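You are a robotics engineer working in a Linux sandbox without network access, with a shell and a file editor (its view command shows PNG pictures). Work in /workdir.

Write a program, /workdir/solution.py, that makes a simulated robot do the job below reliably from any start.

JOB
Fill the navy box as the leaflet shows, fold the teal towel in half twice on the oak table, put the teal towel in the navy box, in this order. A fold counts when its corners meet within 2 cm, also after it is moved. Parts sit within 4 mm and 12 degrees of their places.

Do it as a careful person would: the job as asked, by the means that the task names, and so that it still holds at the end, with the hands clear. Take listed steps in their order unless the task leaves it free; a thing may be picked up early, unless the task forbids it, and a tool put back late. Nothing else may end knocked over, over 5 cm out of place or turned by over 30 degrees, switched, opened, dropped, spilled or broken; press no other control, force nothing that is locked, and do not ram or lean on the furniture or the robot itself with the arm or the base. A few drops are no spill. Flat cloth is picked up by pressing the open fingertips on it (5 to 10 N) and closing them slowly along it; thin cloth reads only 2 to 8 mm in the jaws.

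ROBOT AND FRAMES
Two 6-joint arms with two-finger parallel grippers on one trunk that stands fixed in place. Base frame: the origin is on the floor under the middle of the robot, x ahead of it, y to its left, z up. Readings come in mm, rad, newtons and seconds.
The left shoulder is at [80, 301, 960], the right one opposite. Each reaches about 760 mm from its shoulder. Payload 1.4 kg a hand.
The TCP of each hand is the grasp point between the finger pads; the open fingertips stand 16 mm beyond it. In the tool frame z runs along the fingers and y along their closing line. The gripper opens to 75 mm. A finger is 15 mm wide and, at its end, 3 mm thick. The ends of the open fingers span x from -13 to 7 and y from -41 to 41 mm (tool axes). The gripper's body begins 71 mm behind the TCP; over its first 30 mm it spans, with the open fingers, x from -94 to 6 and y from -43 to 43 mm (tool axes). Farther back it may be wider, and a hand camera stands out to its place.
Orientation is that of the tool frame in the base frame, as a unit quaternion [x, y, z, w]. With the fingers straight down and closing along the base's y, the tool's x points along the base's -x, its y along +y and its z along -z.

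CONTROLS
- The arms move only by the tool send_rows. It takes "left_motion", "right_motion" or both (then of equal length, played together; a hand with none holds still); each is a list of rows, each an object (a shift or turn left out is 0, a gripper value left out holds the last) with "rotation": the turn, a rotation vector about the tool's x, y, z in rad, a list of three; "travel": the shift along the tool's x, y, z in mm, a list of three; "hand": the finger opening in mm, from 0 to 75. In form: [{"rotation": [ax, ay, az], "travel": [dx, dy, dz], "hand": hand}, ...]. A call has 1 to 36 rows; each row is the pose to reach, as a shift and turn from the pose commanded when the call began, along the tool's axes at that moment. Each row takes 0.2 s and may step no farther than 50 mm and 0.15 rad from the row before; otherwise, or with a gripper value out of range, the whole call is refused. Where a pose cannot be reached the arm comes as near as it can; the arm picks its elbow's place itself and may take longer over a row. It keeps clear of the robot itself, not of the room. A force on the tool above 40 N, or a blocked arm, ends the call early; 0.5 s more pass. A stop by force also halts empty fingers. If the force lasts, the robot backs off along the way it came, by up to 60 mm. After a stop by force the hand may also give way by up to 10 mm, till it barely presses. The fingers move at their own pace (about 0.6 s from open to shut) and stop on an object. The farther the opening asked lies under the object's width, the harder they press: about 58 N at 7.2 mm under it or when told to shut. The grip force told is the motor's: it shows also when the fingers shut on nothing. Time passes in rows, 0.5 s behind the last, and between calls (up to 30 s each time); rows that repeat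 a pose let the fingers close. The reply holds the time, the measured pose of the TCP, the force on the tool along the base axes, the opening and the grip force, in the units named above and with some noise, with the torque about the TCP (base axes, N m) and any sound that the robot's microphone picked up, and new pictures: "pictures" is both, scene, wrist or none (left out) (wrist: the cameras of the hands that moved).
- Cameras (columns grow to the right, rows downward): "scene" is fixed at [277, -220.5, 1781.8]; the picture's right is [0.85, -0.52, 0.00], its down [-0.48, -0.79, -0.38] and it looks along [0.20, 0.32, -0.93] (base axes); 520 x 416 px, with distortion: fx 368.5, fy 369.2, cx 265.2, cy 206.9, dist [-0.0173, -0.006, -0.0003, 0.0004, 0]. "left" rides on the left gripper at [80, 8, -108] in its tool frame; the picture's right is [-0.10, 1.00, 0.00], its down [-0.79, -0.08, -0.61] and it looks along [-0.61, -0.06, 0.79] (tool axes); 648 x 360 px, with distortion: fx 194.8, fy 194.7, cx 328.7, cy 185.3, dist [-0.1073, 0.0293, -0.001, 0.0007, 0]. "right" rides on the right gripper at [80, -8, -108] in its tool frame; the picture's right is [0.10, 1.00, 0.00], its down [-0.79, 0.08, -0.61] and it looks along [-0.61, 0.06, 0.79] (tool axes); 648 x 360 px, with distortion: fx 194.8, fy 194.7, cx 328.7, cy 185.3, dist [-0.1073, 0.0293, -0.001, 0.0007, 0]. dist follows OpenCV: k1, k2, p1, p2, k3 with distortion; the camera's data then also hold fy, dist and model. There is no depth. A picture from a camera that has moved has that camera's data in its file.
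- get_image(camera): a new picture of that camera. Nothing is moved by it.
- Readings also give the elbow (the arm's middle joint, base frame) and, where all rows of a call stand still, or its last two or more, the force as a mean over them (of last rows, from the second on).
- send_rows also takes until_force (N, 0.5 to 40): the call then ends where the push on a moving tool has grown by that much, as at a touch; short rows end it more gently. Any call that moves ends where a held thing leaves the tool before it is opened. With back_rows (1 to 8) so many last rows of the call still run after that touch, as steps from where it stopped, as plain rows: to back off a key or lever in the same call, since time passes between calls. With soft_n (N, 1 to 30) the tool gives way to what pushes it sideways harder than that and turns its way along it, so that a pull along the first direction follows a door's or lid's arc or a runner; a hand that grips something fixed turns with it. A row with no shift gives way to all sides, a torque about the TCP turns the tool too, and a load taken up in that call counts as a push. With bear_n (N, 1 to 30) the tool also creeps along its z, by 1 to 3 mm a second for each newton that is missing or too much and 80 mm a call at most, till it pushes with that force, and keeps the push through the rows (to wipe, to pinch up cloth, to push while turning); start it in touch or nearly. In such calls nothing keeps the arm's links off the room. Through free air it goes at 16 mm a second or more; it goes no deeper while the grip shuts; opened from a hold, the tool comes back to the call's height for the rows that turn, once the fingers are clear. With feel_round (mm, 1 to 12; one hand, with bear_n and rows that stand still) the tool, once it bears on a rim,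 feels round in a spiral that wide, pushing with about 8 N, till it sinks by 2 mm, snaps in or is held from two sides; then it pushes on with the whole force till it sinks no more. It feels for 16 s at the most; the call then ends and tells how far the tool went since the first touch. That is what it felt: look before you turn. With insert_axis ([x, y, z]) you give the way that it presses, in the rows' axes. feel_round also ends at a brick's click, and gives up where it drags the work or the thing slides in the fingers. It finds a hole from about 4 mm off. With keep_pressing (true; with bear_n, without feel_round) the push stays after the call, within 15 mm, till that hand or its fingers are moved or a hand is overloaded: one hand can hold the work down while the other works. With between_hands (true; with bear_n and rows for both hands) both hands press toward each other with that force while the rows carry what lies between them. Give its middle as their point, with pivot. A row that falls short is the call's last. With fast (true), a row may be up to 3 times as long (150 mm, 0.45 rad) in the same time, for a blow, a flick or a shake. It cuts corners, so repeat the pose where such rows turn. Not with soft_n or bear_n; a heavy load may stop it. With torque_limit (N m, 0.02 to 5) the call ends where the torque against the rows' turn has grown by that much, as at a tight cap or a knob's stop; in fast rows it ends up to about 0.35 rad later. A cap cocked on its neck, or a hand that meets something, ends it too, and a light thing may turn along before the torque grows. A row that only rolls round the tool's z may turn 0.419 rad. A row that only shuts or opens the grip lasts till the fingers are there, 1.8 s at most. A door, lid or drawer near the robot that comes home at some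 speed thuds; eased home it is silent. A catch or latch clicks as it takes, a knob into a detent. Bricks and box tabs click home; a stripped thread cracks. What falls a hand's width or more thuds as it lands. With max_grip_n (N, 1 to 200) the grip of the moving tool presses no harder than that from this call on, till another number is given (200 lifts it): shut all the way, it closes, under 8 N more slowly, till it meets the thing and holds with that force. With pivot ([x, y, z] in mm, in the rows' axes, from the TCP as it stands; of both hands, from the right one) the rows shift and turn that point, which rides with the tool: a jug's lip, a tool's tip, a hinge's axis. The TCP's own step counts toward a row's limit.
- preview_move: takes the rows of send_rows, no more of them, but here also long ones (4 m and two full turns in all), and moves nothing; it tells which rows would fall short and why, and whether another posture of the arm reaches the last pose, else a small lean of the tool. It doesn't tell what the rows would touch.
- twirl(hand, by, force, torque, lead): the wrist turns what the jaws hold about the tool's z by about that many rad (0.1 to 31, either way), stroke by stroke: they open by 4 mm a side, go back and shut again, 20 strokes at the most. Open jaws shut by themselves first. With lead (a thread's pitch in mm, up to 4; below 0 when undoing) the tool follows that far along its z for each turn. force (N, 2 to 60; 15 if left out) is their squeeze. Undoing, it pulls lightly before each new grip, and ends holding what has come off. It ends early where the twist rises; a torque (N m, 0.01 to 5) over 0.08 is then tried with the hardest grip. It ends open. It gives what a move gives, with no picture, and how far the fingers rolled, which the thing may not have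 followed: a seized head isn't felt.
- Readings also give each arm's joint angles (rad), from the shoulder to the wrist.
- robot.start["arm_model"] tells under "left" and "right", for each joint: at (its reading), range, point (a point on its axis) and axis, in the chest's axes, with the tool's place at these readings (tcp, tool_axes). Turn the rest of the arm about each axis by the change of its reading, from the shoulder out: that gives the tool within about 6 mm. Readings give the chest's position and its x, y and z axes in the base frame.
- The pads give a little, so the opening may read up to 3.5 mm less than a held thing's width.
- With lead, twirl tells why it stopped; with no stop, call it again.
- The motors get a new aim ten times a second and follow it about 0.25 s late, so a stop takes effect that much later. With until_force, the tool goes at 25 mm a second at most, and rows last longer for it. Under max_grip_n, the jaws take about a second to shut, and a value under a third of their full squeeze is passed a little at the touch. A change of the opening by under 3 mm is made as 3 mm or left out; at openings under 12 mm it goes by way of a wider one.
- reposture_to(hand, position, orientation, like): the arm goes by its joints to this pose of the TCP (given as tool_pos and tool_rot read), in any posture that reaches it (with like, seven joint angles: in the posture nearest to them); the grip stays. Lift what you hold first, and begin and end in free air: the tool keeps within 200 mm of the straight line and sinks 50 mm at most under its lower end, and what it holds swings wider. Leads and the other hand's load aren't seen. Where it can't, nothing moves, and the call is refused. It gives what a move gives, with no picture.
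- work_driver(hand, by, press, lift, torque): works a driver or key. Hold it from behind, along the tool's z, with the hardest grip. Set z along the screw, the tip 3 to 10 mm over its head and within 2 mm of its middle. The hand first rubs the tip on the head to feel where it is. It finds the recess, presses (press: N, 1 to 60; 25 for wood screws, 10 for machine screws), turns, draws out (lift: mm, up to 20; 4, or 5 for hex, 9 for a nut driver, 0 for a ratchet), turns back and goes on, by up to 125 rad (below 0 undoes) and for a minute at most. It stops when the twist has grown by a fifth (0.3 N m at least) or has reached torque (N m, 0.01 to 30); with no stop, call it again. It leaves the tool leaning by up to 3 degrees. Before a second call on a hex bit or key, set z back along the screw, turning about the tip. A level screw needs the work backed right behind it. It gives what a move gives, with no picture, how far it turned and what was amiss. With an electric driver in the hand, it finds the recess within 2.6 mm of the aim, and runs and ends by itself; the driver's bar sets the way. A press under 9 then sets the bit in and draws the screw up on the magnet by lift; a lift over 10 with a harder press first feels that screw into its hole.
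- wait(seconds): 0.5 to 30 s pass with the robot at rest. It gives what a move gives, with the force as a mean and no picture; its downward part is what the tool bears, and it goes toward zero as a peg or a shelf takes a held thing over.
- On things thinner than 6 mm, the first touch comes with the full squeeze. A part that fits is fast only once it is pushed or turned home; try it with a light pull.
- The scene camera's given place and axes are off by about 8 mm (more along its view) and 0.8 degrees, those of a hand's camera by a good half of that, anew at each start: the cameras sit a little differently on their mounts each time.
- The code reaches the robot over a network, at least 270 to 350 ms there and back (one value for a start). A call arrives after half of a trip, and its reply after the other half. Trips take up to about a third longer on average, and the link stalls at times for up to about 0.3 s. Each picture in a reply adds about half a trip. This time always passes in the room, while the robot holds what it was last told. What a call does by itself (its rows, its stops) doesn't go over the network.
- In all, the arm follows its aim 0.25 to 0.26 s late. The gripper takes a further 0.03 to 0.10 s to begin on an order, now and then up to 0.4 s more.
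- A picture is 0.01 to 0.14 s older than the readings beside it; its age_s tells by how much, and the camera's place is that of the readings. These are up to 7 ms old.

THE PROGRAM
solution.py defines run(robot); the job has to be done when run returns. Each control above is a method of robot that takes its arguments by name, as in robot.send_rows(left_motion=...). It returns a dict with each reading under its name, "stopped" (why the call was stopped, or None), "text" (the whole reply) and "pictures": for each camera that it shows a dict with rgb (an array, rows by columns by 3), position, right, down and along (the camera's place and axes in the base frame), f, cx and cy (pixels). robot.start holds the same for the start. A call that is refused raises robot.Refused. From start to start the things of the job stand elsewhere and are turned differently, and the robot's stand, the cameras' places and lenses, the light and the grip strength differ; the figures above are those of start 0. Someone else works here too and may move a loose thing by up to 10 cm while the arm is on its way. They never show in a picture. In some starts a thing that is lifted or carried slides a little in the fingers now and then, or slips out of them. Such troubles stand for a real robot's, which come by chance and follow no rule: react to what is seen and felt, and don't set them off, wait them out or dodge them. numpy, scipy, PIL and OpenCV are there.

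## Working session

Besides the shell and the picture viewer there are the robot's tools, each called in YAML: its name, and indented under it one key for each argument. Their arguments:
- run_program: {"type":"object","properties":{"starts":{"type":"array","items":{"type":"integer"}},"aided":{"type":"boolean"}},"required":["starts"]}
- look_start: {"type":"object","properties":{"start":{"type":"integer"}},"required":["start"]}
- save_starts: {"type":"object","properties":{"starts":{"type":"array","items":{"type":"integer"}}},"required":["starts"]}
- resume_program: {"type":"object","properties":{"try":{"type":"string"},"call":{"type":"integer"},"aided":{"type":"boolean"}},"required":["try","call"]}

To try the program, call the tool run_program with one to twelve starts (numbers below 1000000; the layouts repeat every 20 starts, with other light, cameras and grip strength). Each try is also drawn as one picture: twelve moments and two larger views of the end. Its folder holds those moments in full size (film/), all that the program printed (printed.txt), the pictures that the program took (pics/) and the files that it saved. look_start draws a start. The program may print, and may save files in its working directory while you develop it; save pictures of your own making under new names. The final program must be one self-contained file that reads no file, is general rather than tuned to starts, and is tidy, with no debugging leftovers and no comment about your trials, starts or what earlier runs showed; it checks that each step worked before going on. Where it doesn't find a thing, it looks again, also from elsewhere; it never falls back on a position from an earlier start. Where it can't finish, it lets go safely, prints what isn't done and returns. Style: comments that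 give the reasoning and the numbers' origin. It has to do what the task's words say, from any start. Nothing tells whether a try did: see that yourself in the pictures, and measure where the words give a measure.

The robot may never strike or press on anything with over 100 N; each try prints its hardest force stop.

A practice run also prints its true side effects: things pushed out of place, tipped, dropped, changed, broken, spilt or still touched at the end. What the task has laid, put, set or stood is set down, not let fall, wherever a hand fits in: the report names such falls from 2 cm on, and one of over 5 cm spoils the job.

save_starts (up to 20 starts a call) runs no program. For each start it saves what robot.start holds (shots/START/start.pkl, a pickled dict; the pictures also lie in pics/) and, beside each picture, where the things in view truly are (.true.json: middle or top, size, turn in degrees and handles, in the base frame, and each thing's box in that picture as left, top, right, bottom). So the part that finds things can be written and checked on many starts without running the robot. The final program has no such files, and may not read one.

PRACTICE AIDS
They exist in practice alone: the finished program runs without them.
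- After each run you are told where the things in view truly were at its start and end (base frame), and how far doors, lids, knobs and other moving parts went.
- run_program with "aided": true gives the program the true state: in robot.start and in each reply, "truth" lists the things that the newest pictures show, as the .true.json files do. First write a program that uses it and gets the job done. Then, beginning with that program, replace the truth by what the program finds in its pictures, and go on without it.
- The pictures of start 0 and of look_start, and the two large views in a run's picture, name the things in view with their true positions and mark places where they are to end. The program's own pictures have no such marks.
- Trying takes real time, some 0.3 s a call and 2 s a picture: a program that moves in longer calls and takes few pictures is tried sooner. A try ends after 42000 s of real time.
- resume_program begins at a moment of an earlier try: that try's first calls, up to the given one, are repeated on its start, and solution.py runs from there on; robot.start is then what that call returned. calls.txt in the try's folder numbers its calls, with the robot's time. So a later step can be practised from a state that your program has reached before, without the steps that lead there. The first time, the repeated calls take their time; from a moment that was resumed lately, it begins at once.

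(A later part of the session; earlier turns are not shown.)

View /workdir/view/a.png

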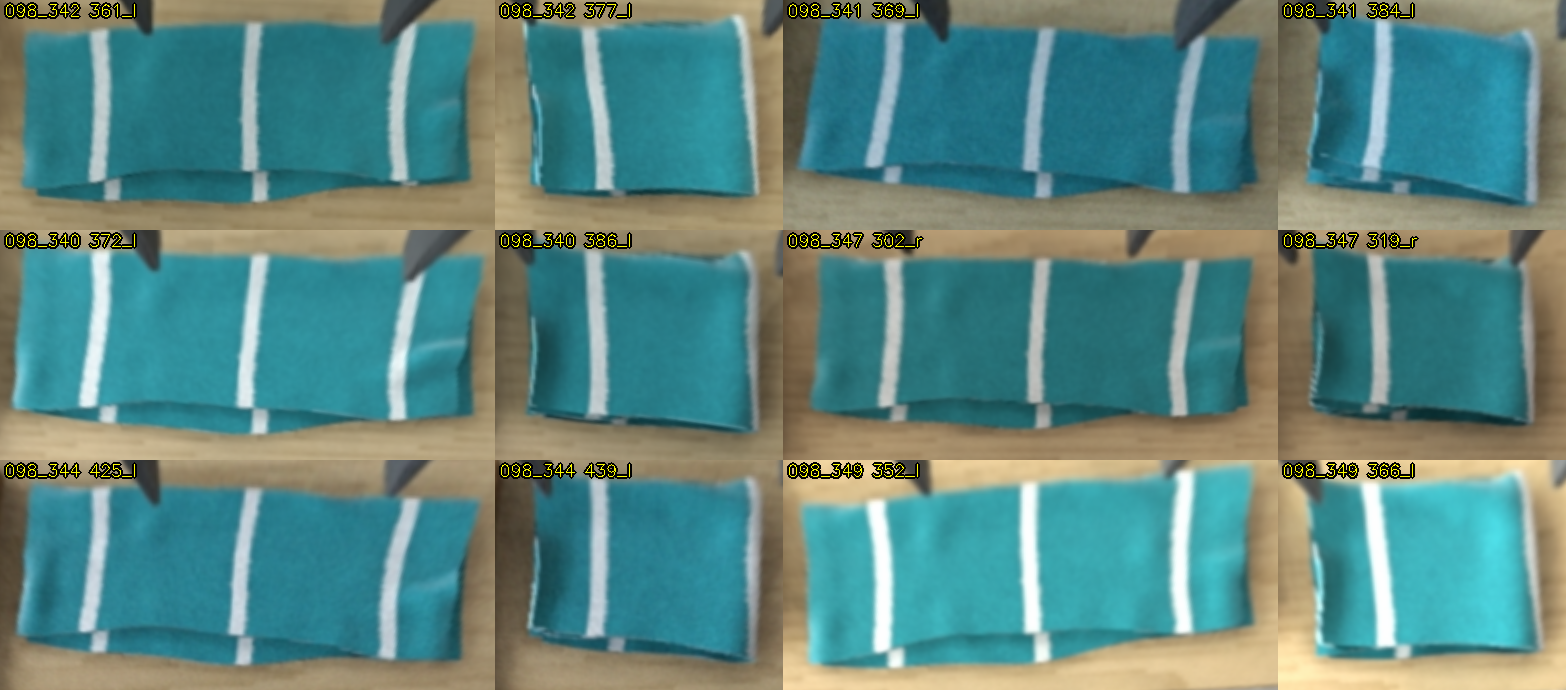

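```bash
cd /workdir && cat src/75_cloth.py src/80_towel.py src/90_run.py
```

```text
# ---------------------------------------------------------------- seeing and holding cloth

class Lost(Exception):
    """The towel is not where it was thought to be, or no longer in the fingers."""


def rim_of_cloth(inner, outer):
    """Green less 0.9 of red is zero on wood, lit or shaded, so shadows make no edge."""
    step = (inner - outer) @ [-0.9, 1.0, 0.0]
    return step * 2, is_teal(inner) & ~is_teal(outer) & ~is_pale(outer) & (step > 10)


def with_stripes(teal, cells):
    """A map of teal cells, with the towel's white stripes filled in up to so many cells wide."""
    return cv2.morphologyEx(np.uint8(teal), cv2.MORPH_CLOSE, np.ones((cells + 1, cells + 1), np.uint8)) > 0


def cloth_outline(view):
    """The smallest oblong round the cloth in a picture: its pose, with x away from the robot,
    and its size. None if there is too little. The less it covers, the thicker it must lie."""
    layers = 2
    for _ in range(2):
        teal = is_teal(view.colours(view.project(TABLE_MAP + UP * LAYER * min(layers, 4))))
        patches = ndimage.label(with_stripes(ndimage.binary_opening(teal, np.ones((3, 3))), 6))[0]
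        cells = TABLE_MAP[patches == np.bincount(patches[patches > 0], minlength=1).argmax()]
        layers = TOWEL_SIZE.prod() / (len(cells) * CELL ** 2)
        if not 0.7 < layers < 12:
            return None
    middle, size, degrees = cv2.minAreaRect(np.float32(cells[:, :2]))
    quarters = round(degrees / 90)
    size = np.array(size)[::-1 if quarters % 2 else 1] + CELL / 2
    return Pose([*middle, TABLE_Z], about_z(math.radians(degrees - 90 * quarters))), size


def cloth_corner(view, frame, corner, reach):
    """A corner of the towel's outline, or None. It is sought within reach of `corner`, which is
    given in a frame that has the towel round its origin."""
    signs = np.sign(corner[:2])
    # Roughly, it is where cloth fills a square and bare strips lie beyond two of its sides.
    offsets, at = (grid(size, 2.0).reshape(size + 1, -1, 3) for size in (reach + 40, 40))
    offsets = offsets * [*signs, 1]
    points = frame @ (corner + offsets)
    pixels = view.project(points)
    shown, cloth = view.inside(pixels) & ~view.behind_hand(points), with_stripes(is_teal(view.colours(pixels)), 12)
    shares = np.array([cv2.filter2D(np.float32(layer & shown), -1, np.float32(area / area.sum()))[20:-20, 20:-20]
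                       for layer, area in ((cloth, within(at, -13, (26, 26))),
                                           (~cloth, within(at, (4, -20), (8, 40))),
                                           (~cloth, within(at, (-20, 9), (40, 18))))])
    score = shares.sum(0) * (shares.min(0) > 0.6)
    if score.max() < 2.3:
        return None
    rough = corner + offsets[20:-20, 20:-20].reshape(-1, 3)[score.argmax()]

    def draw(values):
        """The two edges up to 6 cm from the corner; values are its shift and their turns."""
        tip = rough + [values[0], values[1], 0]
        edges = []
        for axis, angle in enumerate(values[2:]):
            along, out = (about_z(angle)[:, k] * signs[k] for k in (axis, 1 - axis))
            edges.append(Outline.line(tip - along * 6, tip - along * 60, 24, out))
        return Outline.joined(edges).placed(frame).drawn(view)

    fit = fit_edges(view, draw, [4, 4, 0.08, 0.08], rim_of_cloth, (8, 4, 2))
    return frame @ (rough + [fit.values[0], fit.values[1], 0])


def bend_offset(view, corner, depth):
    """How far left of its near right corner (a pose) the stack's bend runs at this depth.
    A stripe may lie right on the bend, so all that is bluer than the table beside it is cloth."""
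    sideways = np.arange(25.0, -50.0, -1.0)
    points = corner @ np.array([[(x, y, 0) for y in sideways] for x in np.arange(-24, 25, 4) + depth])
    pixels = view.project(points)
    red, _, blue = channels(view.colours(pixels) + 4)
    shown = view.inside(pixels) & ~view.behind_hand(points)
    if not shown[:, -20:].any():
        return 0.0
    bare = blue / red < 1.12 * np.median((blue / red)[:, -20:][shown[:, -20:]])  # stripes: 1.3 times
    ends = [sideways[k] for line, k in enumerate((bare | ~shown).argmax(1)) if shown[line, k] and bare[line, k]]
    return float(np.median(ends)) if ends else 0.0


def between(left, right):
    """The level pose midway between two points, with its y toward the left one."""
    return Pose((left + right) / 2, about_z(math.atan2(right[0] - left[0], left[1] - right[1])))


def through(poses):
    """A path through these poses."""
    def path(share):
        k = min(int(share * (len(poses) - 1)), len(poses) - 2)
        return poses[k].blend(poses[k + 1], share * (len(poses) - 1) - k)
    return path


class Pinch:
    """One hand's hold on a side edge of the towel. The inner finger presses on the cloth and
    stands still, so that the rest lies as it lay, while the outer one sweeps the edge up to it.
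    The hand is placed by a spot: a level pose at the inner fingertip, facing away from the robot."""

    # By the number of layers: the opening; the bite, from the edge to the inner finger; the step
    # from that finger down to the outer one, which must be below all layers; and the steepest
    # tilt (much beyond it, the closing fingers would wedge on the table).
    # Of two layers, the upper one has to stand up between the pads: with under 30 mm of it in
    # the bite it slips out, and with over 40 mm it doubles over. A finger presses two layers down
    # to 5 mm, but the stack's springy bend only to 19 mm.
    WAYS = {1: (40.0, 36.0, 1.0, 0.07), 2: (57.0, 47.0, 5.5, 0.42), 4: (54.0, 43.0, 19.2, 0.32)}
    # How far behind the near corner: the open towel is held by its corners, the stack by its
    # middle, and the strip a third of the way in, so that neither of its corners turns under.
    DEPTHS = {1: (12.0, 26.0, 40.0), 2: (45.0,), 4: (70.0,)}

    def __init__(self, arm, inward, layers):
        self.arm, self.inward, self.layers = arm, inward, layers  # inward: 1 or -1, along the spot's y
        self.lean = self.heading = 0.0
        self.inset = None   # from the towel's near corner to the inner fingertip
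        self.origin = None  # the spot where it took hold
        self.opening, self.bite, self.step, self.steepest = self.WAYS[layers]
        self.push = 7.0 if layers == 1 else 8.0   # N; cloth is picked up with 5 to 10
        self.width = 4.0 if layers == 1 else 8.0  # the opening that is left once it holds
        # At the bend the inner finger gives way as it closes, or it would draw the top layer along.
        self.creep = 6.0 if layers == 4 else 0.0
        self.level = TABLE_Z + max(4.0, layers * LAYER / 2 + 1)

    def finger(self, opening):
        """The inner fingertip's lowest corner, in the tool's frame."""
        return np.array([6.0 if self.lean > 0.05 else -4.0, self.inward * opening / 2, 16.0])

    @property
    def tip(self):
        return self.arm.pose @ self.finger(self.width)

    def pose(self, spot, tilt=0.0, opening=None):
        """The tool's pose for a spot; a tilt lowers the outer finger."""
        R = spot.R @ about_z(self.heading) @ about_x(self.inward * tilt) @ hand_axes(0, self.lean)
        return holding(spot.p, R, self.finger(opening or self.width))

    def astride(self, spot, opening):
        """The tool's pose with the inner finger on the cloth and the outer one on the table."""
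        opening = max(opening, self.width + 3)
        tilt = min(math.asin(min(self.step / opening, 1)), self.steepest)
        return self.pose(spot.at_height(TABLE_Z + max(4, opening * math.sin(tilt) + 1)), tilt, opening)

    def spot(self, corner):
        """Where the inner finger belongs, for the pose of the towel's corner."""
        return (corner @ Pose(self.inset)).at_height(self.level)

    def plan(self, corner):
        """Choose how far behind the corner to pinch, with a lean and a heading that the arm can
        take there. Gives their cost."""
        headings = 0.0, 0.2, -0.2, 0.4, -0.4, 0.6, -0.6
        ways = itertools.product(self.DEPTHS[self.layers], np.arange(-0.6, 0.7, 0.05), headings)
        for cost, depth, self.lean, self.heading in sorted(
                (way[0] / 15 + abs(way[1] - 0.2) + 4 * abs(way[2]), *way) for way in ways):
            self.inset = np.array([depth, self.inward * self.bite * math.cos(self.heading), 0])
            spot = self.spot(corner)
            poses = self.astride(spot, self.opening), self.astride(spot, 0)
            if min(map(self.arm.slack, poses)) > REACH_MARGIN:
                return cost
        return math.inf

    def held(self):
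        return 1.4 < self.arm.opening < 8 + 3 * self.layers

    def take(self, corner):
        """Come down beside the corner, press and close."""
        arm, spot = self.arm, self.spot(corner)
        self.origin, start = spot, self.astride(spot, self.opening)
        arm.move(start.raised(42), 20)
        arm.settle(start.raised(42), 1.5, 9)
        arm.move(start.raised(-3), 10)
        for _ in range(2):
            if arm.force[2] < self.push - 1.2:
                arm.push += self.push - max(arm.force[2], 0)
                arm.play([arm.wanted] * 2)
        self.inset = (corner.inv() @ (arm.pose @ self.finger(arm.opening))) * [1, 1, 0]
        # Fingers that have stopped high stand on something else, and must not close.
        if arm.pose.p[2] < start.p[2] + 8 + self.layers:
            droop, push = arm.droop, arm.push
            # The robot stops if the cloth slips a little as it bunches up; then go on closing.
            for _ in range(3):
                openings = list(np.arange(arm.opening - 4, 3, -4)) + [0, 0]
                arm.droop, arm.push = droop, push
                poses = [self.astride(spot @ Pose([0, self.creep * (1 - opening / self.opening), 0]), opening)
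                         for opening in openings]
                if arm.play([arm.row(pose.raised(-3)) for pose in poses], openings, max_grip_n=200):
                    break
        arm.droop, arm.push = np.zeros(6), 0.0
        # One layer, doubled over, reads 4 mm; so little means that the others were missed.
        if not self.held() or self.layers > 1 and arm.opening < 4 + self.layers / 2:
            raise Lost

    def rows(self, spots):
        """Rows for spots that may be tilted about their x."""
        tilts = [math.asin(spot.R[2, 1]) for spot in spots]
        poses = [self.pose(spot @ Pose(R=about_x(-tilt)), tilt) for spot, tilt in zip(spots, tilts)]
        return [self.arm.row(self.arm.eased(pose, self.finger(self.width), 0.02)) for pose in poses]

    def release(self, *steps):
        """A track that lets go. Each step gives the opening, and how far the inner finger is by
        then to have gone outward and up."""
        arm = self.arm
        start = arm.rig.survey.tool(arm.side, arm.wanted)
        away = unit(start.R[:, 1] * [1, 1, 0]) * -self.inward
        steps = np.array([(self.width, 0, 0), *steps], float)
        openings, outs, ups = np.vstack([np.linspace(a, b, 5)[1:] for a, b in zip(steps, steps[1:])]).T
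        poses = [start.shifted(away * ((opening - self.width) / 2 + out) + UP * up)
                 for opening, out, up in zip(openings, outs, ups)]
        return [arm.row(arm.eased(pose, margin=0.0)) for pose in poses], openings

    def rise(self):
        """A track that lifts the open fingers clear."""
        arm = self.arm
        return arm.line(arm.wanted, arm.row(arm.eased(arm.pose.raised(80))), 15), None


# ---------------------------------------------------------------- folding the towel

def tilted(spot, tilt):
    return spot @ Pose(R=about_x(tilt))


class Folder:
    """Folds the towel and lays it in the bay. Its frames have x away from the robot."""

    STRETCH = 12.0  # the hands pull this far apart, so that the hem between them hangs straight
    # Turning two layers over pushes the inner one 19 mm beyond the outer (pi times the thickness).
    # The first fold takes half of that on itself, by laying its upper layer this far to the left.
    SHEAR = 11.0
    # Where the second fold aims, from the corner that shows. Lifting the stack into the box will
    # shift the flap 10 mm toward the robot; a good half of that is allowed for, so that the corners
    # meet both before and after. And the pinch has used up 7 mm of the flap's length.
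    FLAP_LEAD = np.array([6.5, 7.0, 0.0])
    TRAILING = -0.65  # fingers tilted along the cloth that they draw do not bend and shear it

    def __init__(self, bench):
        self.bench, self.rig = bench, bench.rig
        self.frame, self.size = bench.towel, TOWEL_SIZE  # the oblong round the towel
        self.pinches = []

    def corners(self, margin=0.0):
        return self.frame @ (np.r_[self.size / 2 + margin, 0] * grid(1, 1))

    def find(self):
        """Measure the towel's outline anew, from a hand that is raised over its near edge."""
        bench = self.bench
        for _ in range(5):
            arm = bench.nearer_arm(self.frame.p)
            _, y, z = SHOULDER[arm.side]
            place = np.clip([self.corners()[:, 0].min() + 30, self.frame.p[1], z], [215, y - 160, z], [420, y + 160, z])
            bench.make_way_for(arm)
            arm.travel(arm.eased(Pose(place, FINGERS_DOWN)), WIDE_OPEN)
            view = arm.look()
            outline = cloth_outline(view)
            self.frame, self.size = outline or bench.search({"towel": cloth_outline})["towel"]
            # It counts if all of it is in the picture, and about where the hand expected it.
            if (outline and view.inside(view.project(self.corners(12))).all()
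                    and abs(np.clip(self.frame.p[1], y - 160, y + 160) - place[1]) < 60):
                return
        raise Trouble("cannot see the whole towel")

    def sight(self, pinch):
        """Hover by the near corner on a pinch's side. Gives its pose, as that arm's readings
        need it. A finger may hide it, so it is sought from up to three places."""
        arm = pinch.arm
        corner = np.r_[self.size * [-0.5, -0.5 * pinch.inward], LAYER * pinch.layers / 2]
        if pinch.plan(self.frame @ Pose(corner)) == math.inf:
            raise Trouble("the towel lies out of reach")
        astride = pinch.astride(pinch.spot(self.frame @ Pose(corner)), pinch.opening)
        for inward, height in ((0, 70), (-25, 80), (45, 110)):
            shift = self.frame.R @ [min(45 - pinch.inset[0], 0), inward * pinch.inward, height]
            arm.travel(arm.eased(astride.shifted(shift)), pinch.opening, TABLE_Z + 80 if inward else SAFE_Z)
            view = arm.look()
            seen = cloth_corner(view, self.frame, corner, 30)
            if seen is not None:
                if pinch.layers == 4:
                    seen += self.frame.R[:, 1] * bend_offset(view, Pose(seen, self.frame.R), pinch.inset[0])
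                return Pose(arm.needs(view, seen), self.frame.R)
        raise Lost

    def take(self, pinch):
        """Sight the corner and pinch the edge behind it. Gives the spot where that was."""
        corner = self.sight(pinch)
        if pinch.plan(corner) == math.inf:
            raise Trouble("the towel lies out of reach")
        self.pinches.append(pinch)
        pinch.take(corner)
        return pinch.spot(corner)

    def carry(self, poses, speed, offsets=None):
        """Move the pinches as one through these poses, each at its offset. After a stop that
        leaves the cloth in the fingers, they go on from where they are."""
        way, offsets = paced(through(poses), speed), offsets or [np.zeros(3)]
        tracks = {pinch.arm: pinch.rows([pose @ Pose(offset) for pose in way])
                  for pinch, offset in zip(self.pinches, offsets)}
        for _ in range(3):
            whole = self.rig.play({arm: (rows, 0) for arm, rows in tracks.items()})
            if not all(pinch.held() for pinch in self.pinches):
                raise Lost
            if whole:
                return
            reached = sum(np.linalg.norm(np.array(rows) - arm.joints, axis=1) for arm, rows in tracks.items()).argmin()
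            tracks = {arm: rows[reached:] for arm, rows in tracks.items()}

    def let_go(self, *steps):
        self.rig.play({pinch.arm: pinch.release(*steps) for pinch in self.pinches})
        self.rig.play({pinch.arm: pinch.rise() for pinch in self.pinches})
        self.pinches = []

    def put_down(self):
        """Give up: what the hands still hold is laid down where they took it."""
        tracks = {pinch.arm: (pinch.arm.line(pinch.arm.wanted, pinch.rows([pinch.origin.raised(12)])[0], 14), 0)
                  for pinch in self.pinches if pinch.held()}
        if tracks:
            self.rig.play(tracks)
        if self.pinches:
            self.let_go((52, 0, 0))

    def turner(self, bed):
        """The cost of turning the once folded towel's right end over, and the pinch for it.
        An arm that must change its lean to reach the left end would twist the flap askew."""
        options = []
        for arm in self.rig.arms.values():
            pinch = Pinch(arm, 1, 2)
            cost = pinch.plan(bed @ Pose([0, -TOWEL_SIZE[1] / 2, 0]))
            landing = pinch.pose(pinch.spot(bed @ Pose([0, TOWEL_SIZE[1] / 2 - 2 * pinch.bite, 0])), self.TRAILING)
            options.append((cost + 3 * norm(landing.twist_to(arm.eased(landing))[:3]), pinch))
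        return min(options, key=lambda option: option[0])

    def bed(self):
        """Where the middle of the once folded towel's near edge is to lie: square to the box,
        7 cm or more beside it as suits the arms' reach, and no nearer than the box's wall, which
        is sure to be on the table."""
        box = self.bench.box
        x, y, _ = box @ [28 - BOX_SIZE[0] / 2, BOX_SIZE[1] / 2 + 70 + TOWEL_SIZE[1] / 2, 0]
        return min((Pose([max(x, 313), y + more, TABLE_Z], about_z(box.yaw)) for more in range(0, 101, 25)),
                   key=lambda bed: self.turner(bed)[0] + Pinch(self.bench.filler, 1, 4).plan(bed) / 2)

    def foot(self, guess, reach):
        """The frame of the hanging towel's lower edge, as it lies on the table, or None.
        Each hand's camera sights the corner on its side."""
        frame, ends, shifts = (guess @ Pose([70, 0, 0])).at_height(TABLE_Z), [], []
        for pinch in self.pinches:
            view, corner = pinch.arm.look(), np.array([-70, -pinch.inward * TOWEL_SIZE[1] / 2, LAYER / 2])
            seen = cloth_corner(view, frame, corner, reach)
            if seen is not None:
                ends.append(pinch.arm.needs(view, seen))
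                shifts.append((ends[-1] - frame @ corner) * [1, 1, 0])
        if len(ends) == 2:
            return between(*ends).at_height(guess.p[2])
        return guess.shifted(shifts[0]) if ends else None

    def first_fold(self):
        """Both hands lift the near edge till the towel hangs. They set the other edge down
        toward the robot, lay the lower half out ahead of it and bring their edge back on top."""
        pinches = [Pinch(self.rig.left, -1, 1), Pinch(self.rig.right, 1, 1)]
        for pinch in pinches:
            self.take(pinch)
        ends = [pinch.tip - self.frame.R[:, 0] * pinch.inset[0] for pinch in pinches]
        start, bed = (frame.at_height(pinches[0].level) for frame in (between(*ends), self.bed() @ Pose([-28, 15, 0])))

        def way(frame, *points):
            return [frame @ Pose([x, 0, z]) for x, z in points]

        def carry(poses, speed, stretch=self.STRETCH):
            half = (norm(ends[0] - ends[1]) + stretch) / 2
            self.carry(poses, speed, [[pinch.inset[0], -pinch.inward * half, 0] for pinch in pinches])
            return poses[-1:]

        last = carry(way(start, (0, 0), (0, 30)), 15, 0.0)
        last = carry(last + way(start, (40, 120), (90, 200), (70, 262), (40, 285)) + way(bed, (-57, 285)), 28)
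        self.rig.robot.wait(seconds=1.5)  # the swinging dies down
        last = carry(last + way(bed, (-57, 245), (-22, 222), (33, 195), (98, 145)), 14)
        # The cameras see little behind the hands, so the foot may only show on the way back.
        foot, reach = bed @ Pose([20, -10, 0]), 90
        for points in (((92, 125), (76, 115), (54, 98)), ((34, 76),), ()):
            seen = self.foot(foot, reach)
            if seen is not None:
                foot, reach = seen, 40
            if points:
                last = carry(last + way(foot, *points), 14)
        if reach > 40:
            raise Lost
        middle = (pinches[0].inset[1] + pinches[1].inset[1]) / 2
        carry(last + way(foot @ Pose([3, middle + self.SHEAR, 0]), (12, 50), (0, 20), (0, 14)), 8)
        # Each pinch leaves an arch that holds 12 mm of cloth. The inner fingers stroke it out,
        # and the flattened corners come the last 3 mm toward the robot.
        self.let_go((60, 0, 0), (60, 0, -16), (75, -32, -16), (75, -32, -16), (50, 8, -16), (50, 8, -16), (50, 8, 12))
        self.frame, self.size = (foot @ Pose([70, 0, 0])).at_height(TABLE_Z), TOWEL_SIZE * [0.5, 1]

    def second_fold(self):
        """One hand takes the strip's right end and turns it over onto the left end. Its arc is
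        a tenth flatter than a circle, so that it never pulls on the half that stays."""
        pinch = self.turner(self.frame @ Pose([-70, 0, 0]))[1]
        arm = pinch.arm
        self.bench.make_way_for(arm)
        start = self.take(pinch)
        left = np.r_[TOWEL_SIZE * [-0.25, 0.5], LAYER]

        def goal(corner):
            return (Pose(corner, start.R) @ Pose(pinch.inset * [1, -1, 1] + self.FLAP_LEAD)).at_height(pinch.level)

        def arc(degrees, tilt):
            angle, radius = math.radians(degrees), norm(end.p - start.p) / 2
            return tilted(start.blend(end, (1 - math.cos(angle)) / 2).raised(0.9 * radius * math.sin(angle)), tilt)

        # It halts past the top to sight the corner that it is to meet. The hand keeps its lean
        # throughout, for a change of lean would twist the flap and pucker its far edge.
        end = goal(self.frame @ left)
        way = [arc(0, pinch.steepest), arc(10, pinch.steepest), arc(30, 0.3), arc(55, 0.15), arc(75, 0.0),
               arc(95, -0.1), arc(115, -0.2), arc(130, -0.3)]
        self.carry(way, 14)
        view = arm.look()
        seen = cloth_corner(view, self.frame, left, 30)
        if seen is not None:
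            end = goal(arm.needs(view, seen))
        self.carry(way[-1:] + [arc(155, -0.5), tilted(end.raised(30), -0.6), tilted(end.raised(16), -0.6)], 10)
        # The inner finger now lies under the flap's edge, and is drawn out from there sideways.
        self.let_go((60, -24, 15), (60, -70, 22))
        self.frame, self.size = self.frame @ Pose([0, TOWEL_SIZE[1] / 4, 0]), TOWEL_SIZE / 2

    def lay_in_box(self):
        """The stack is pinched at its bend, far from its corners, and drawn over the box's wall.
        Its open end trails behind, where the layers' own weight keeps them together."""
        bench = self.bench
        pinch = Pinch(bench.filler, 1, 4)
        bench.make_way_for(pinch.arm)
        start = self.take(pinch)

        def way(frame, *points):
            return [tilted(frame @ Pose([0, y, z]), tilt) for y, z, tilt in points]

        last = way(start, (0, 0, pinch.steepest), (0, 25, 0.4))
        self.carry(last, 10)
        # It stops short of the wall, and goes on once the box is seen to have stayed put.
        for look in range(4):
            before = bench.box
            box = bench.watch(pinch.arm, "box")[1] or before
            bay = self.bay(pinch, box)
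            ahead = (bay.inv() @ last[-1].p)[1]
            if look and norm(box.p - before.p) < 10:
                break
            last = last[-1:] + way(bay, (min(ahead, 225), 50, 0.2))
            self.carry(last, 14)
        rest = [(y, z, self.TRAILING) for y, z in ((170, 60), (70, 60), (15, 40)) if y < ahead]
        self.carry(last[-1:] + way(bay, *rest, (-12, 22, self.TRAILING)), 12)
        self.let_go((52, 0, 8))
        self.frame = (box @ Pose(BAY_MIDDLE)).at_height(TABLE_Z)

    def bay(self, pinch, box):
        """The spot at which a pinch has the stack in the middle of the bay."""
        return pinch.spot(box @ Pose(BAY_MIDDLE - [*TOWEL_SIZE / 4, 0])).at_height(TABLE_Z + BOX_FLOOR + 8)

    def boxed(self):
        """Whether the folded towel lies in the bay. It has 2 cm of play there, and its outline
        is seen to within 1.5 cm."""
        return within(self.bench.box.inv() @ self.frame.p, BAY_MIDDLE[:2], 70) and (self.size < BAY_SIZE).all()

    def finish(self):
        """The towel's outline tells which step is due, and so whether the last one worked.
        Halved, a side comes out up to 2 cm longer, for the bend and the wavy hem."""
        bench, laid = self.bench, False
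        for _ in range(9):
            self.find()
            halved = self.size < TOWEL_SIZE / 2 + [22, 35]
            if laid and not self.boxed():
                bench.visit(bench.filler, "box", lambda box: bench.over(bench.filler, box @ BALL_CUPS["yellow"], 170))
            if self.boxed():
                return
            try:
                if halved.all():
                    laid = True
                    self.lay_in_box()
                elif self.size[1] < TOWEL_SIZE[1] - 70:
                    raise Trouble("the towel lies crumpled")
                elif halved[0]:
                    self.second_fold()
                else:
                    self.first_fold()
            except Lost:
                pass
            finally:
                self.put_down()
        raise Trouble("the towel could not be handled")


# ---------------------------------------------------------------- the job

def steps(bench, carrier):
    """The steps in their order, each with the words for it."""
    def box_part(part):
        carrier.serve(part)
        Parts(bench).box(part)

    return ([("look round", bench.look_round), ("bring the block within reach", carrier.bring)]
            + [(f"box the {colour} ball", partial(Balls(bench).box, colour)) for colour in BALL_CUPS]
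            + [(f"box {part.name}", partial(box_part, part)) for part in PARTS]
            + [("clear the towel", lambda: carrier.put_aside(Folder(bench).bed())),
               ("fold the towel twice and lay it in the box", lambda: Folder(bench).finish())])


def run(robot):
    bench = Bench(robot)
    carrier = Carrier(bench)
    job = steps(bench, carrier)
    tidying = [(f"empty the {side} hand", arm.set_down) for side, arm in bench.rig.arms.items()]
    tidying += [("put the block back", carrier.put_back), ("draw the arms back", bench.park)]
    undone = []
    for k, (words, step) in enumerate(job + tidying):
        # The job's steps have their order, so none is begun after one that failed.
        if undone and k < len(job):
            undone.append(words)
            continue
        try:
            step()
        except (Trouble, robot.Refused) as trouble:
            undone.append(f"{words} ({trouble})")
    print("Not done: " + "; ".join(undone) if undone else "Done.")
```

```bash
cd /workdir && cat runs/098_start347/printed.txt; ls runs/098_start347/pics | grep png | tr '\n' ' '; echo; ls runs/098_start344/pics | grep png | tr '\n' ' '; ls runs/098_start347/film
```

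```text
Done.
000_left.png 000_right.png 000_scene.png 002_scene.png 004_right.png 007_right.png 010_right.png 012_right.png 015_right.png 018_right.png 022_left.png 024_left.png 027_left.png 029_left.png 032_left.png 034_left.png 037_left.png 040_scene.png 041_scene.png 042_scene.png 044_left.png 047_scene.png 049_right.png 052_scene.png 054_left.png 059_right.png 061_right.png 068_right.png 073_right.png 076_right.png 078_right.png 084_right.png 089_right.png 093_left.png 095_left.png 101_left.png 106_left.png 110_right.png 112_right.png 118_right.png 122_right.png 125_right.png 133_right.png 141_right.png 143_right.png 151_right.png 159_right.png 161_right.png 169_right.png 177_right.png 179_right.png 187_right.png 195_right.png 197_right.png 205_right.png 207_right.png 209_right.png 212_right.png 219_right.png 222_right.png 229_right.png 237_right.png 240_left.png 249_left.png 252_left.png 254_left.png 256_left.png 258_left.png 265_left.png 268_right.png 270_left.png 279_right.png 288_left.png 289_right.png 292_left.png 293_right.png 295_left.png 296_right.png 302_right.png 304_right.png 313_right.png 319_right.png 321_right.png 329_right.png 331_right.png 337_right.png 340_left.png 347_left.png 350_left.png 352_left.png 355_left.png 357_left.png 362_left.png 
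000_left.png 000_right.png 000_scene.png 002_scene.png 004_scene.png 008_left.png 012_right.png 015_right.png 018_right.png 020_right.png 023_right.png 026_right.png 030_left.png 033_left.png 036_left.png 038_left.png 041_left.png 043_left.png 046_scene.png 047_scene.png 049_scene.png 052_left.png 055_scene.png 057_left.png 060_scene.png 062_left.png 064_scene.png 066_left.png 069_left.png 076_left.png 078_left.png 082_left.png 085_left.png 089_left.png 095_left.png 098_left.png 100_left.png 107_left.png 112_left.png 116_right.png 118_right.png 124_right.png 128_right.png 132_left.png 134_left.png 139_left.png 142_left.png 148_left.png 152_left.png 156_right.png 158_right.png 164_right.png 168_right.png 172_left.png 174_left.png 180_left.png 184_left.png 188_right.png 190_right.png 195_right.png 200_right.png 202_right.png 204_right.png 212_right.png 214_right.png 221_right.png 224_right.png 231_right.png 233_right.png 241_right.png 243_right.png 251_right.png 253_right.png 261_right.png 263_right.png 265_right.png 272_right.png 274_right.png 282_right.png 284_right.png 292_right.png 294_right.png 301_right.png 303_right.png 311_right.png 318_right.png 322_left.png 329_left.png 332_left.png 336_left.png 340_left.png 347_left.png 349_left.png 352_left.png 354_left.png 358_left.png 362_left.png 368_left.png 370_left.png 372_left.png 374_left.png 376_left.png 382_left.png 384_left.png 387_left.png 389_left.png 398_right.png 400_right.png 411_left.png 412_right.png 414_left.png 415_right.png 417_left.png 418_right.png 425_left.png 427_left.png 433_left.png 439_left.png 442_right.png 450_right.png 452_right.png 458_right.png 461_left.png 467_left.png 470_left.png 473_left.png 475_left.png 477_left.png 482_left.png 00_0s.png
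01_37s.png
02_69s.png
03_88s.png
04_109s.png
05_157s.png
06_206s.png
07_287s.png
08_356s.png
09_493s.png
10_579s.png
11_659s.png
```

View /workdir/runs/098_start347/film.png

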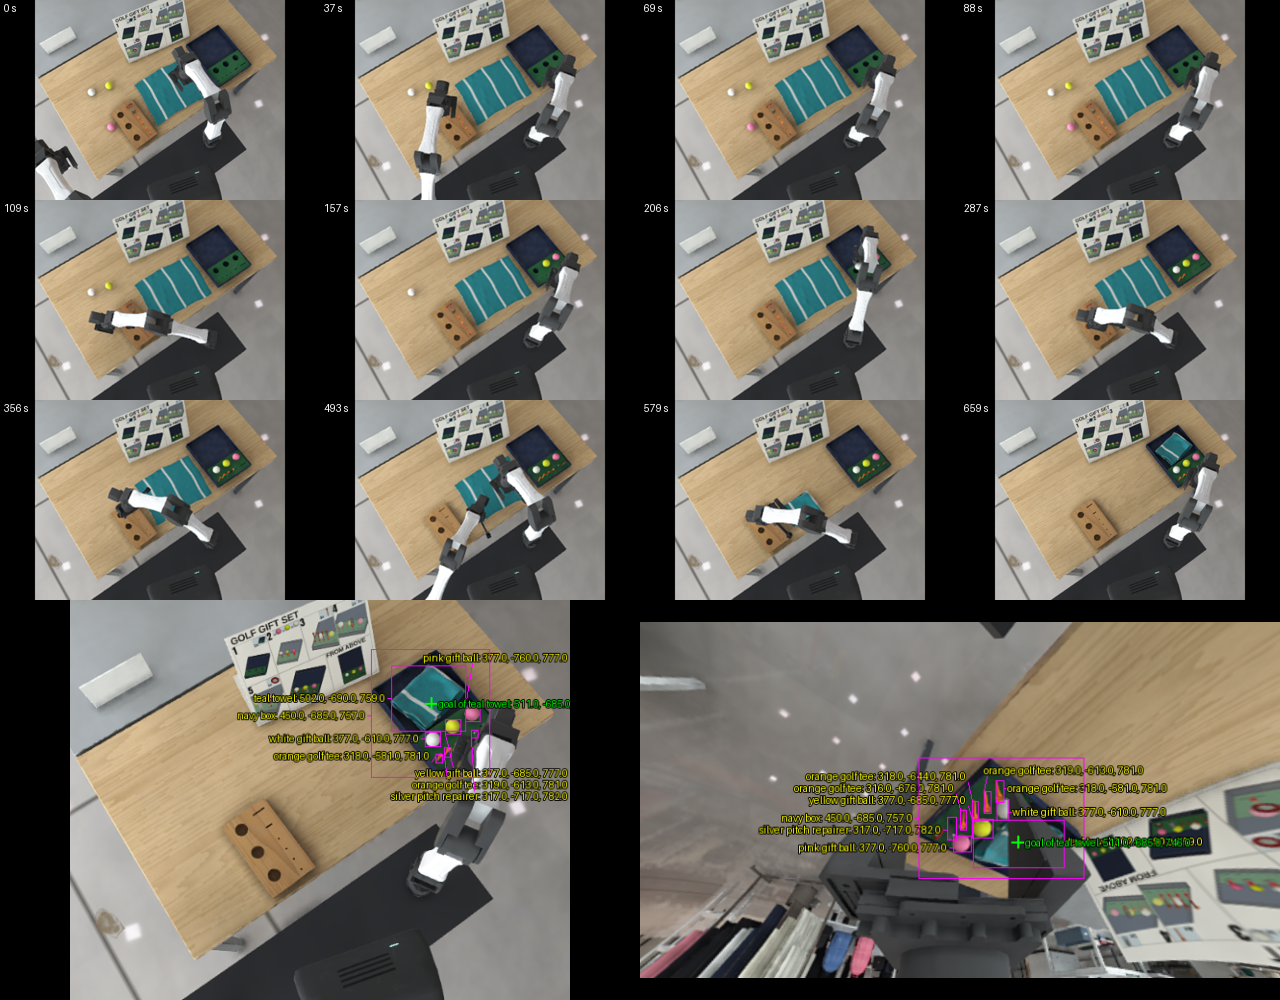

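```bash
cd /workdir && python3 - <<'E'
import cv2,numpy as np
a=cv2.imread('runs/098_start347/pics/237_right.png');a=cv2.resize(a[60:300,170:490],None,fx=2.5,fy=2.5,interpolation=cv2.INTER_CUBIC)
b=cv2.imread('runs/098_start347/film/10_579s.png');print(b.shape)
h,w=b.shape[:2];b=b[int(h*.08):int(h*.48),int(w*.58):int(w*.9)];b=cv2.resize(b,(600,600),interpolation=cv2.INTER_CUBIC)
cv2.imwrite('view/a.png',np.hstack([a,b]))
E
```

```text
(400, 640, 3)
```

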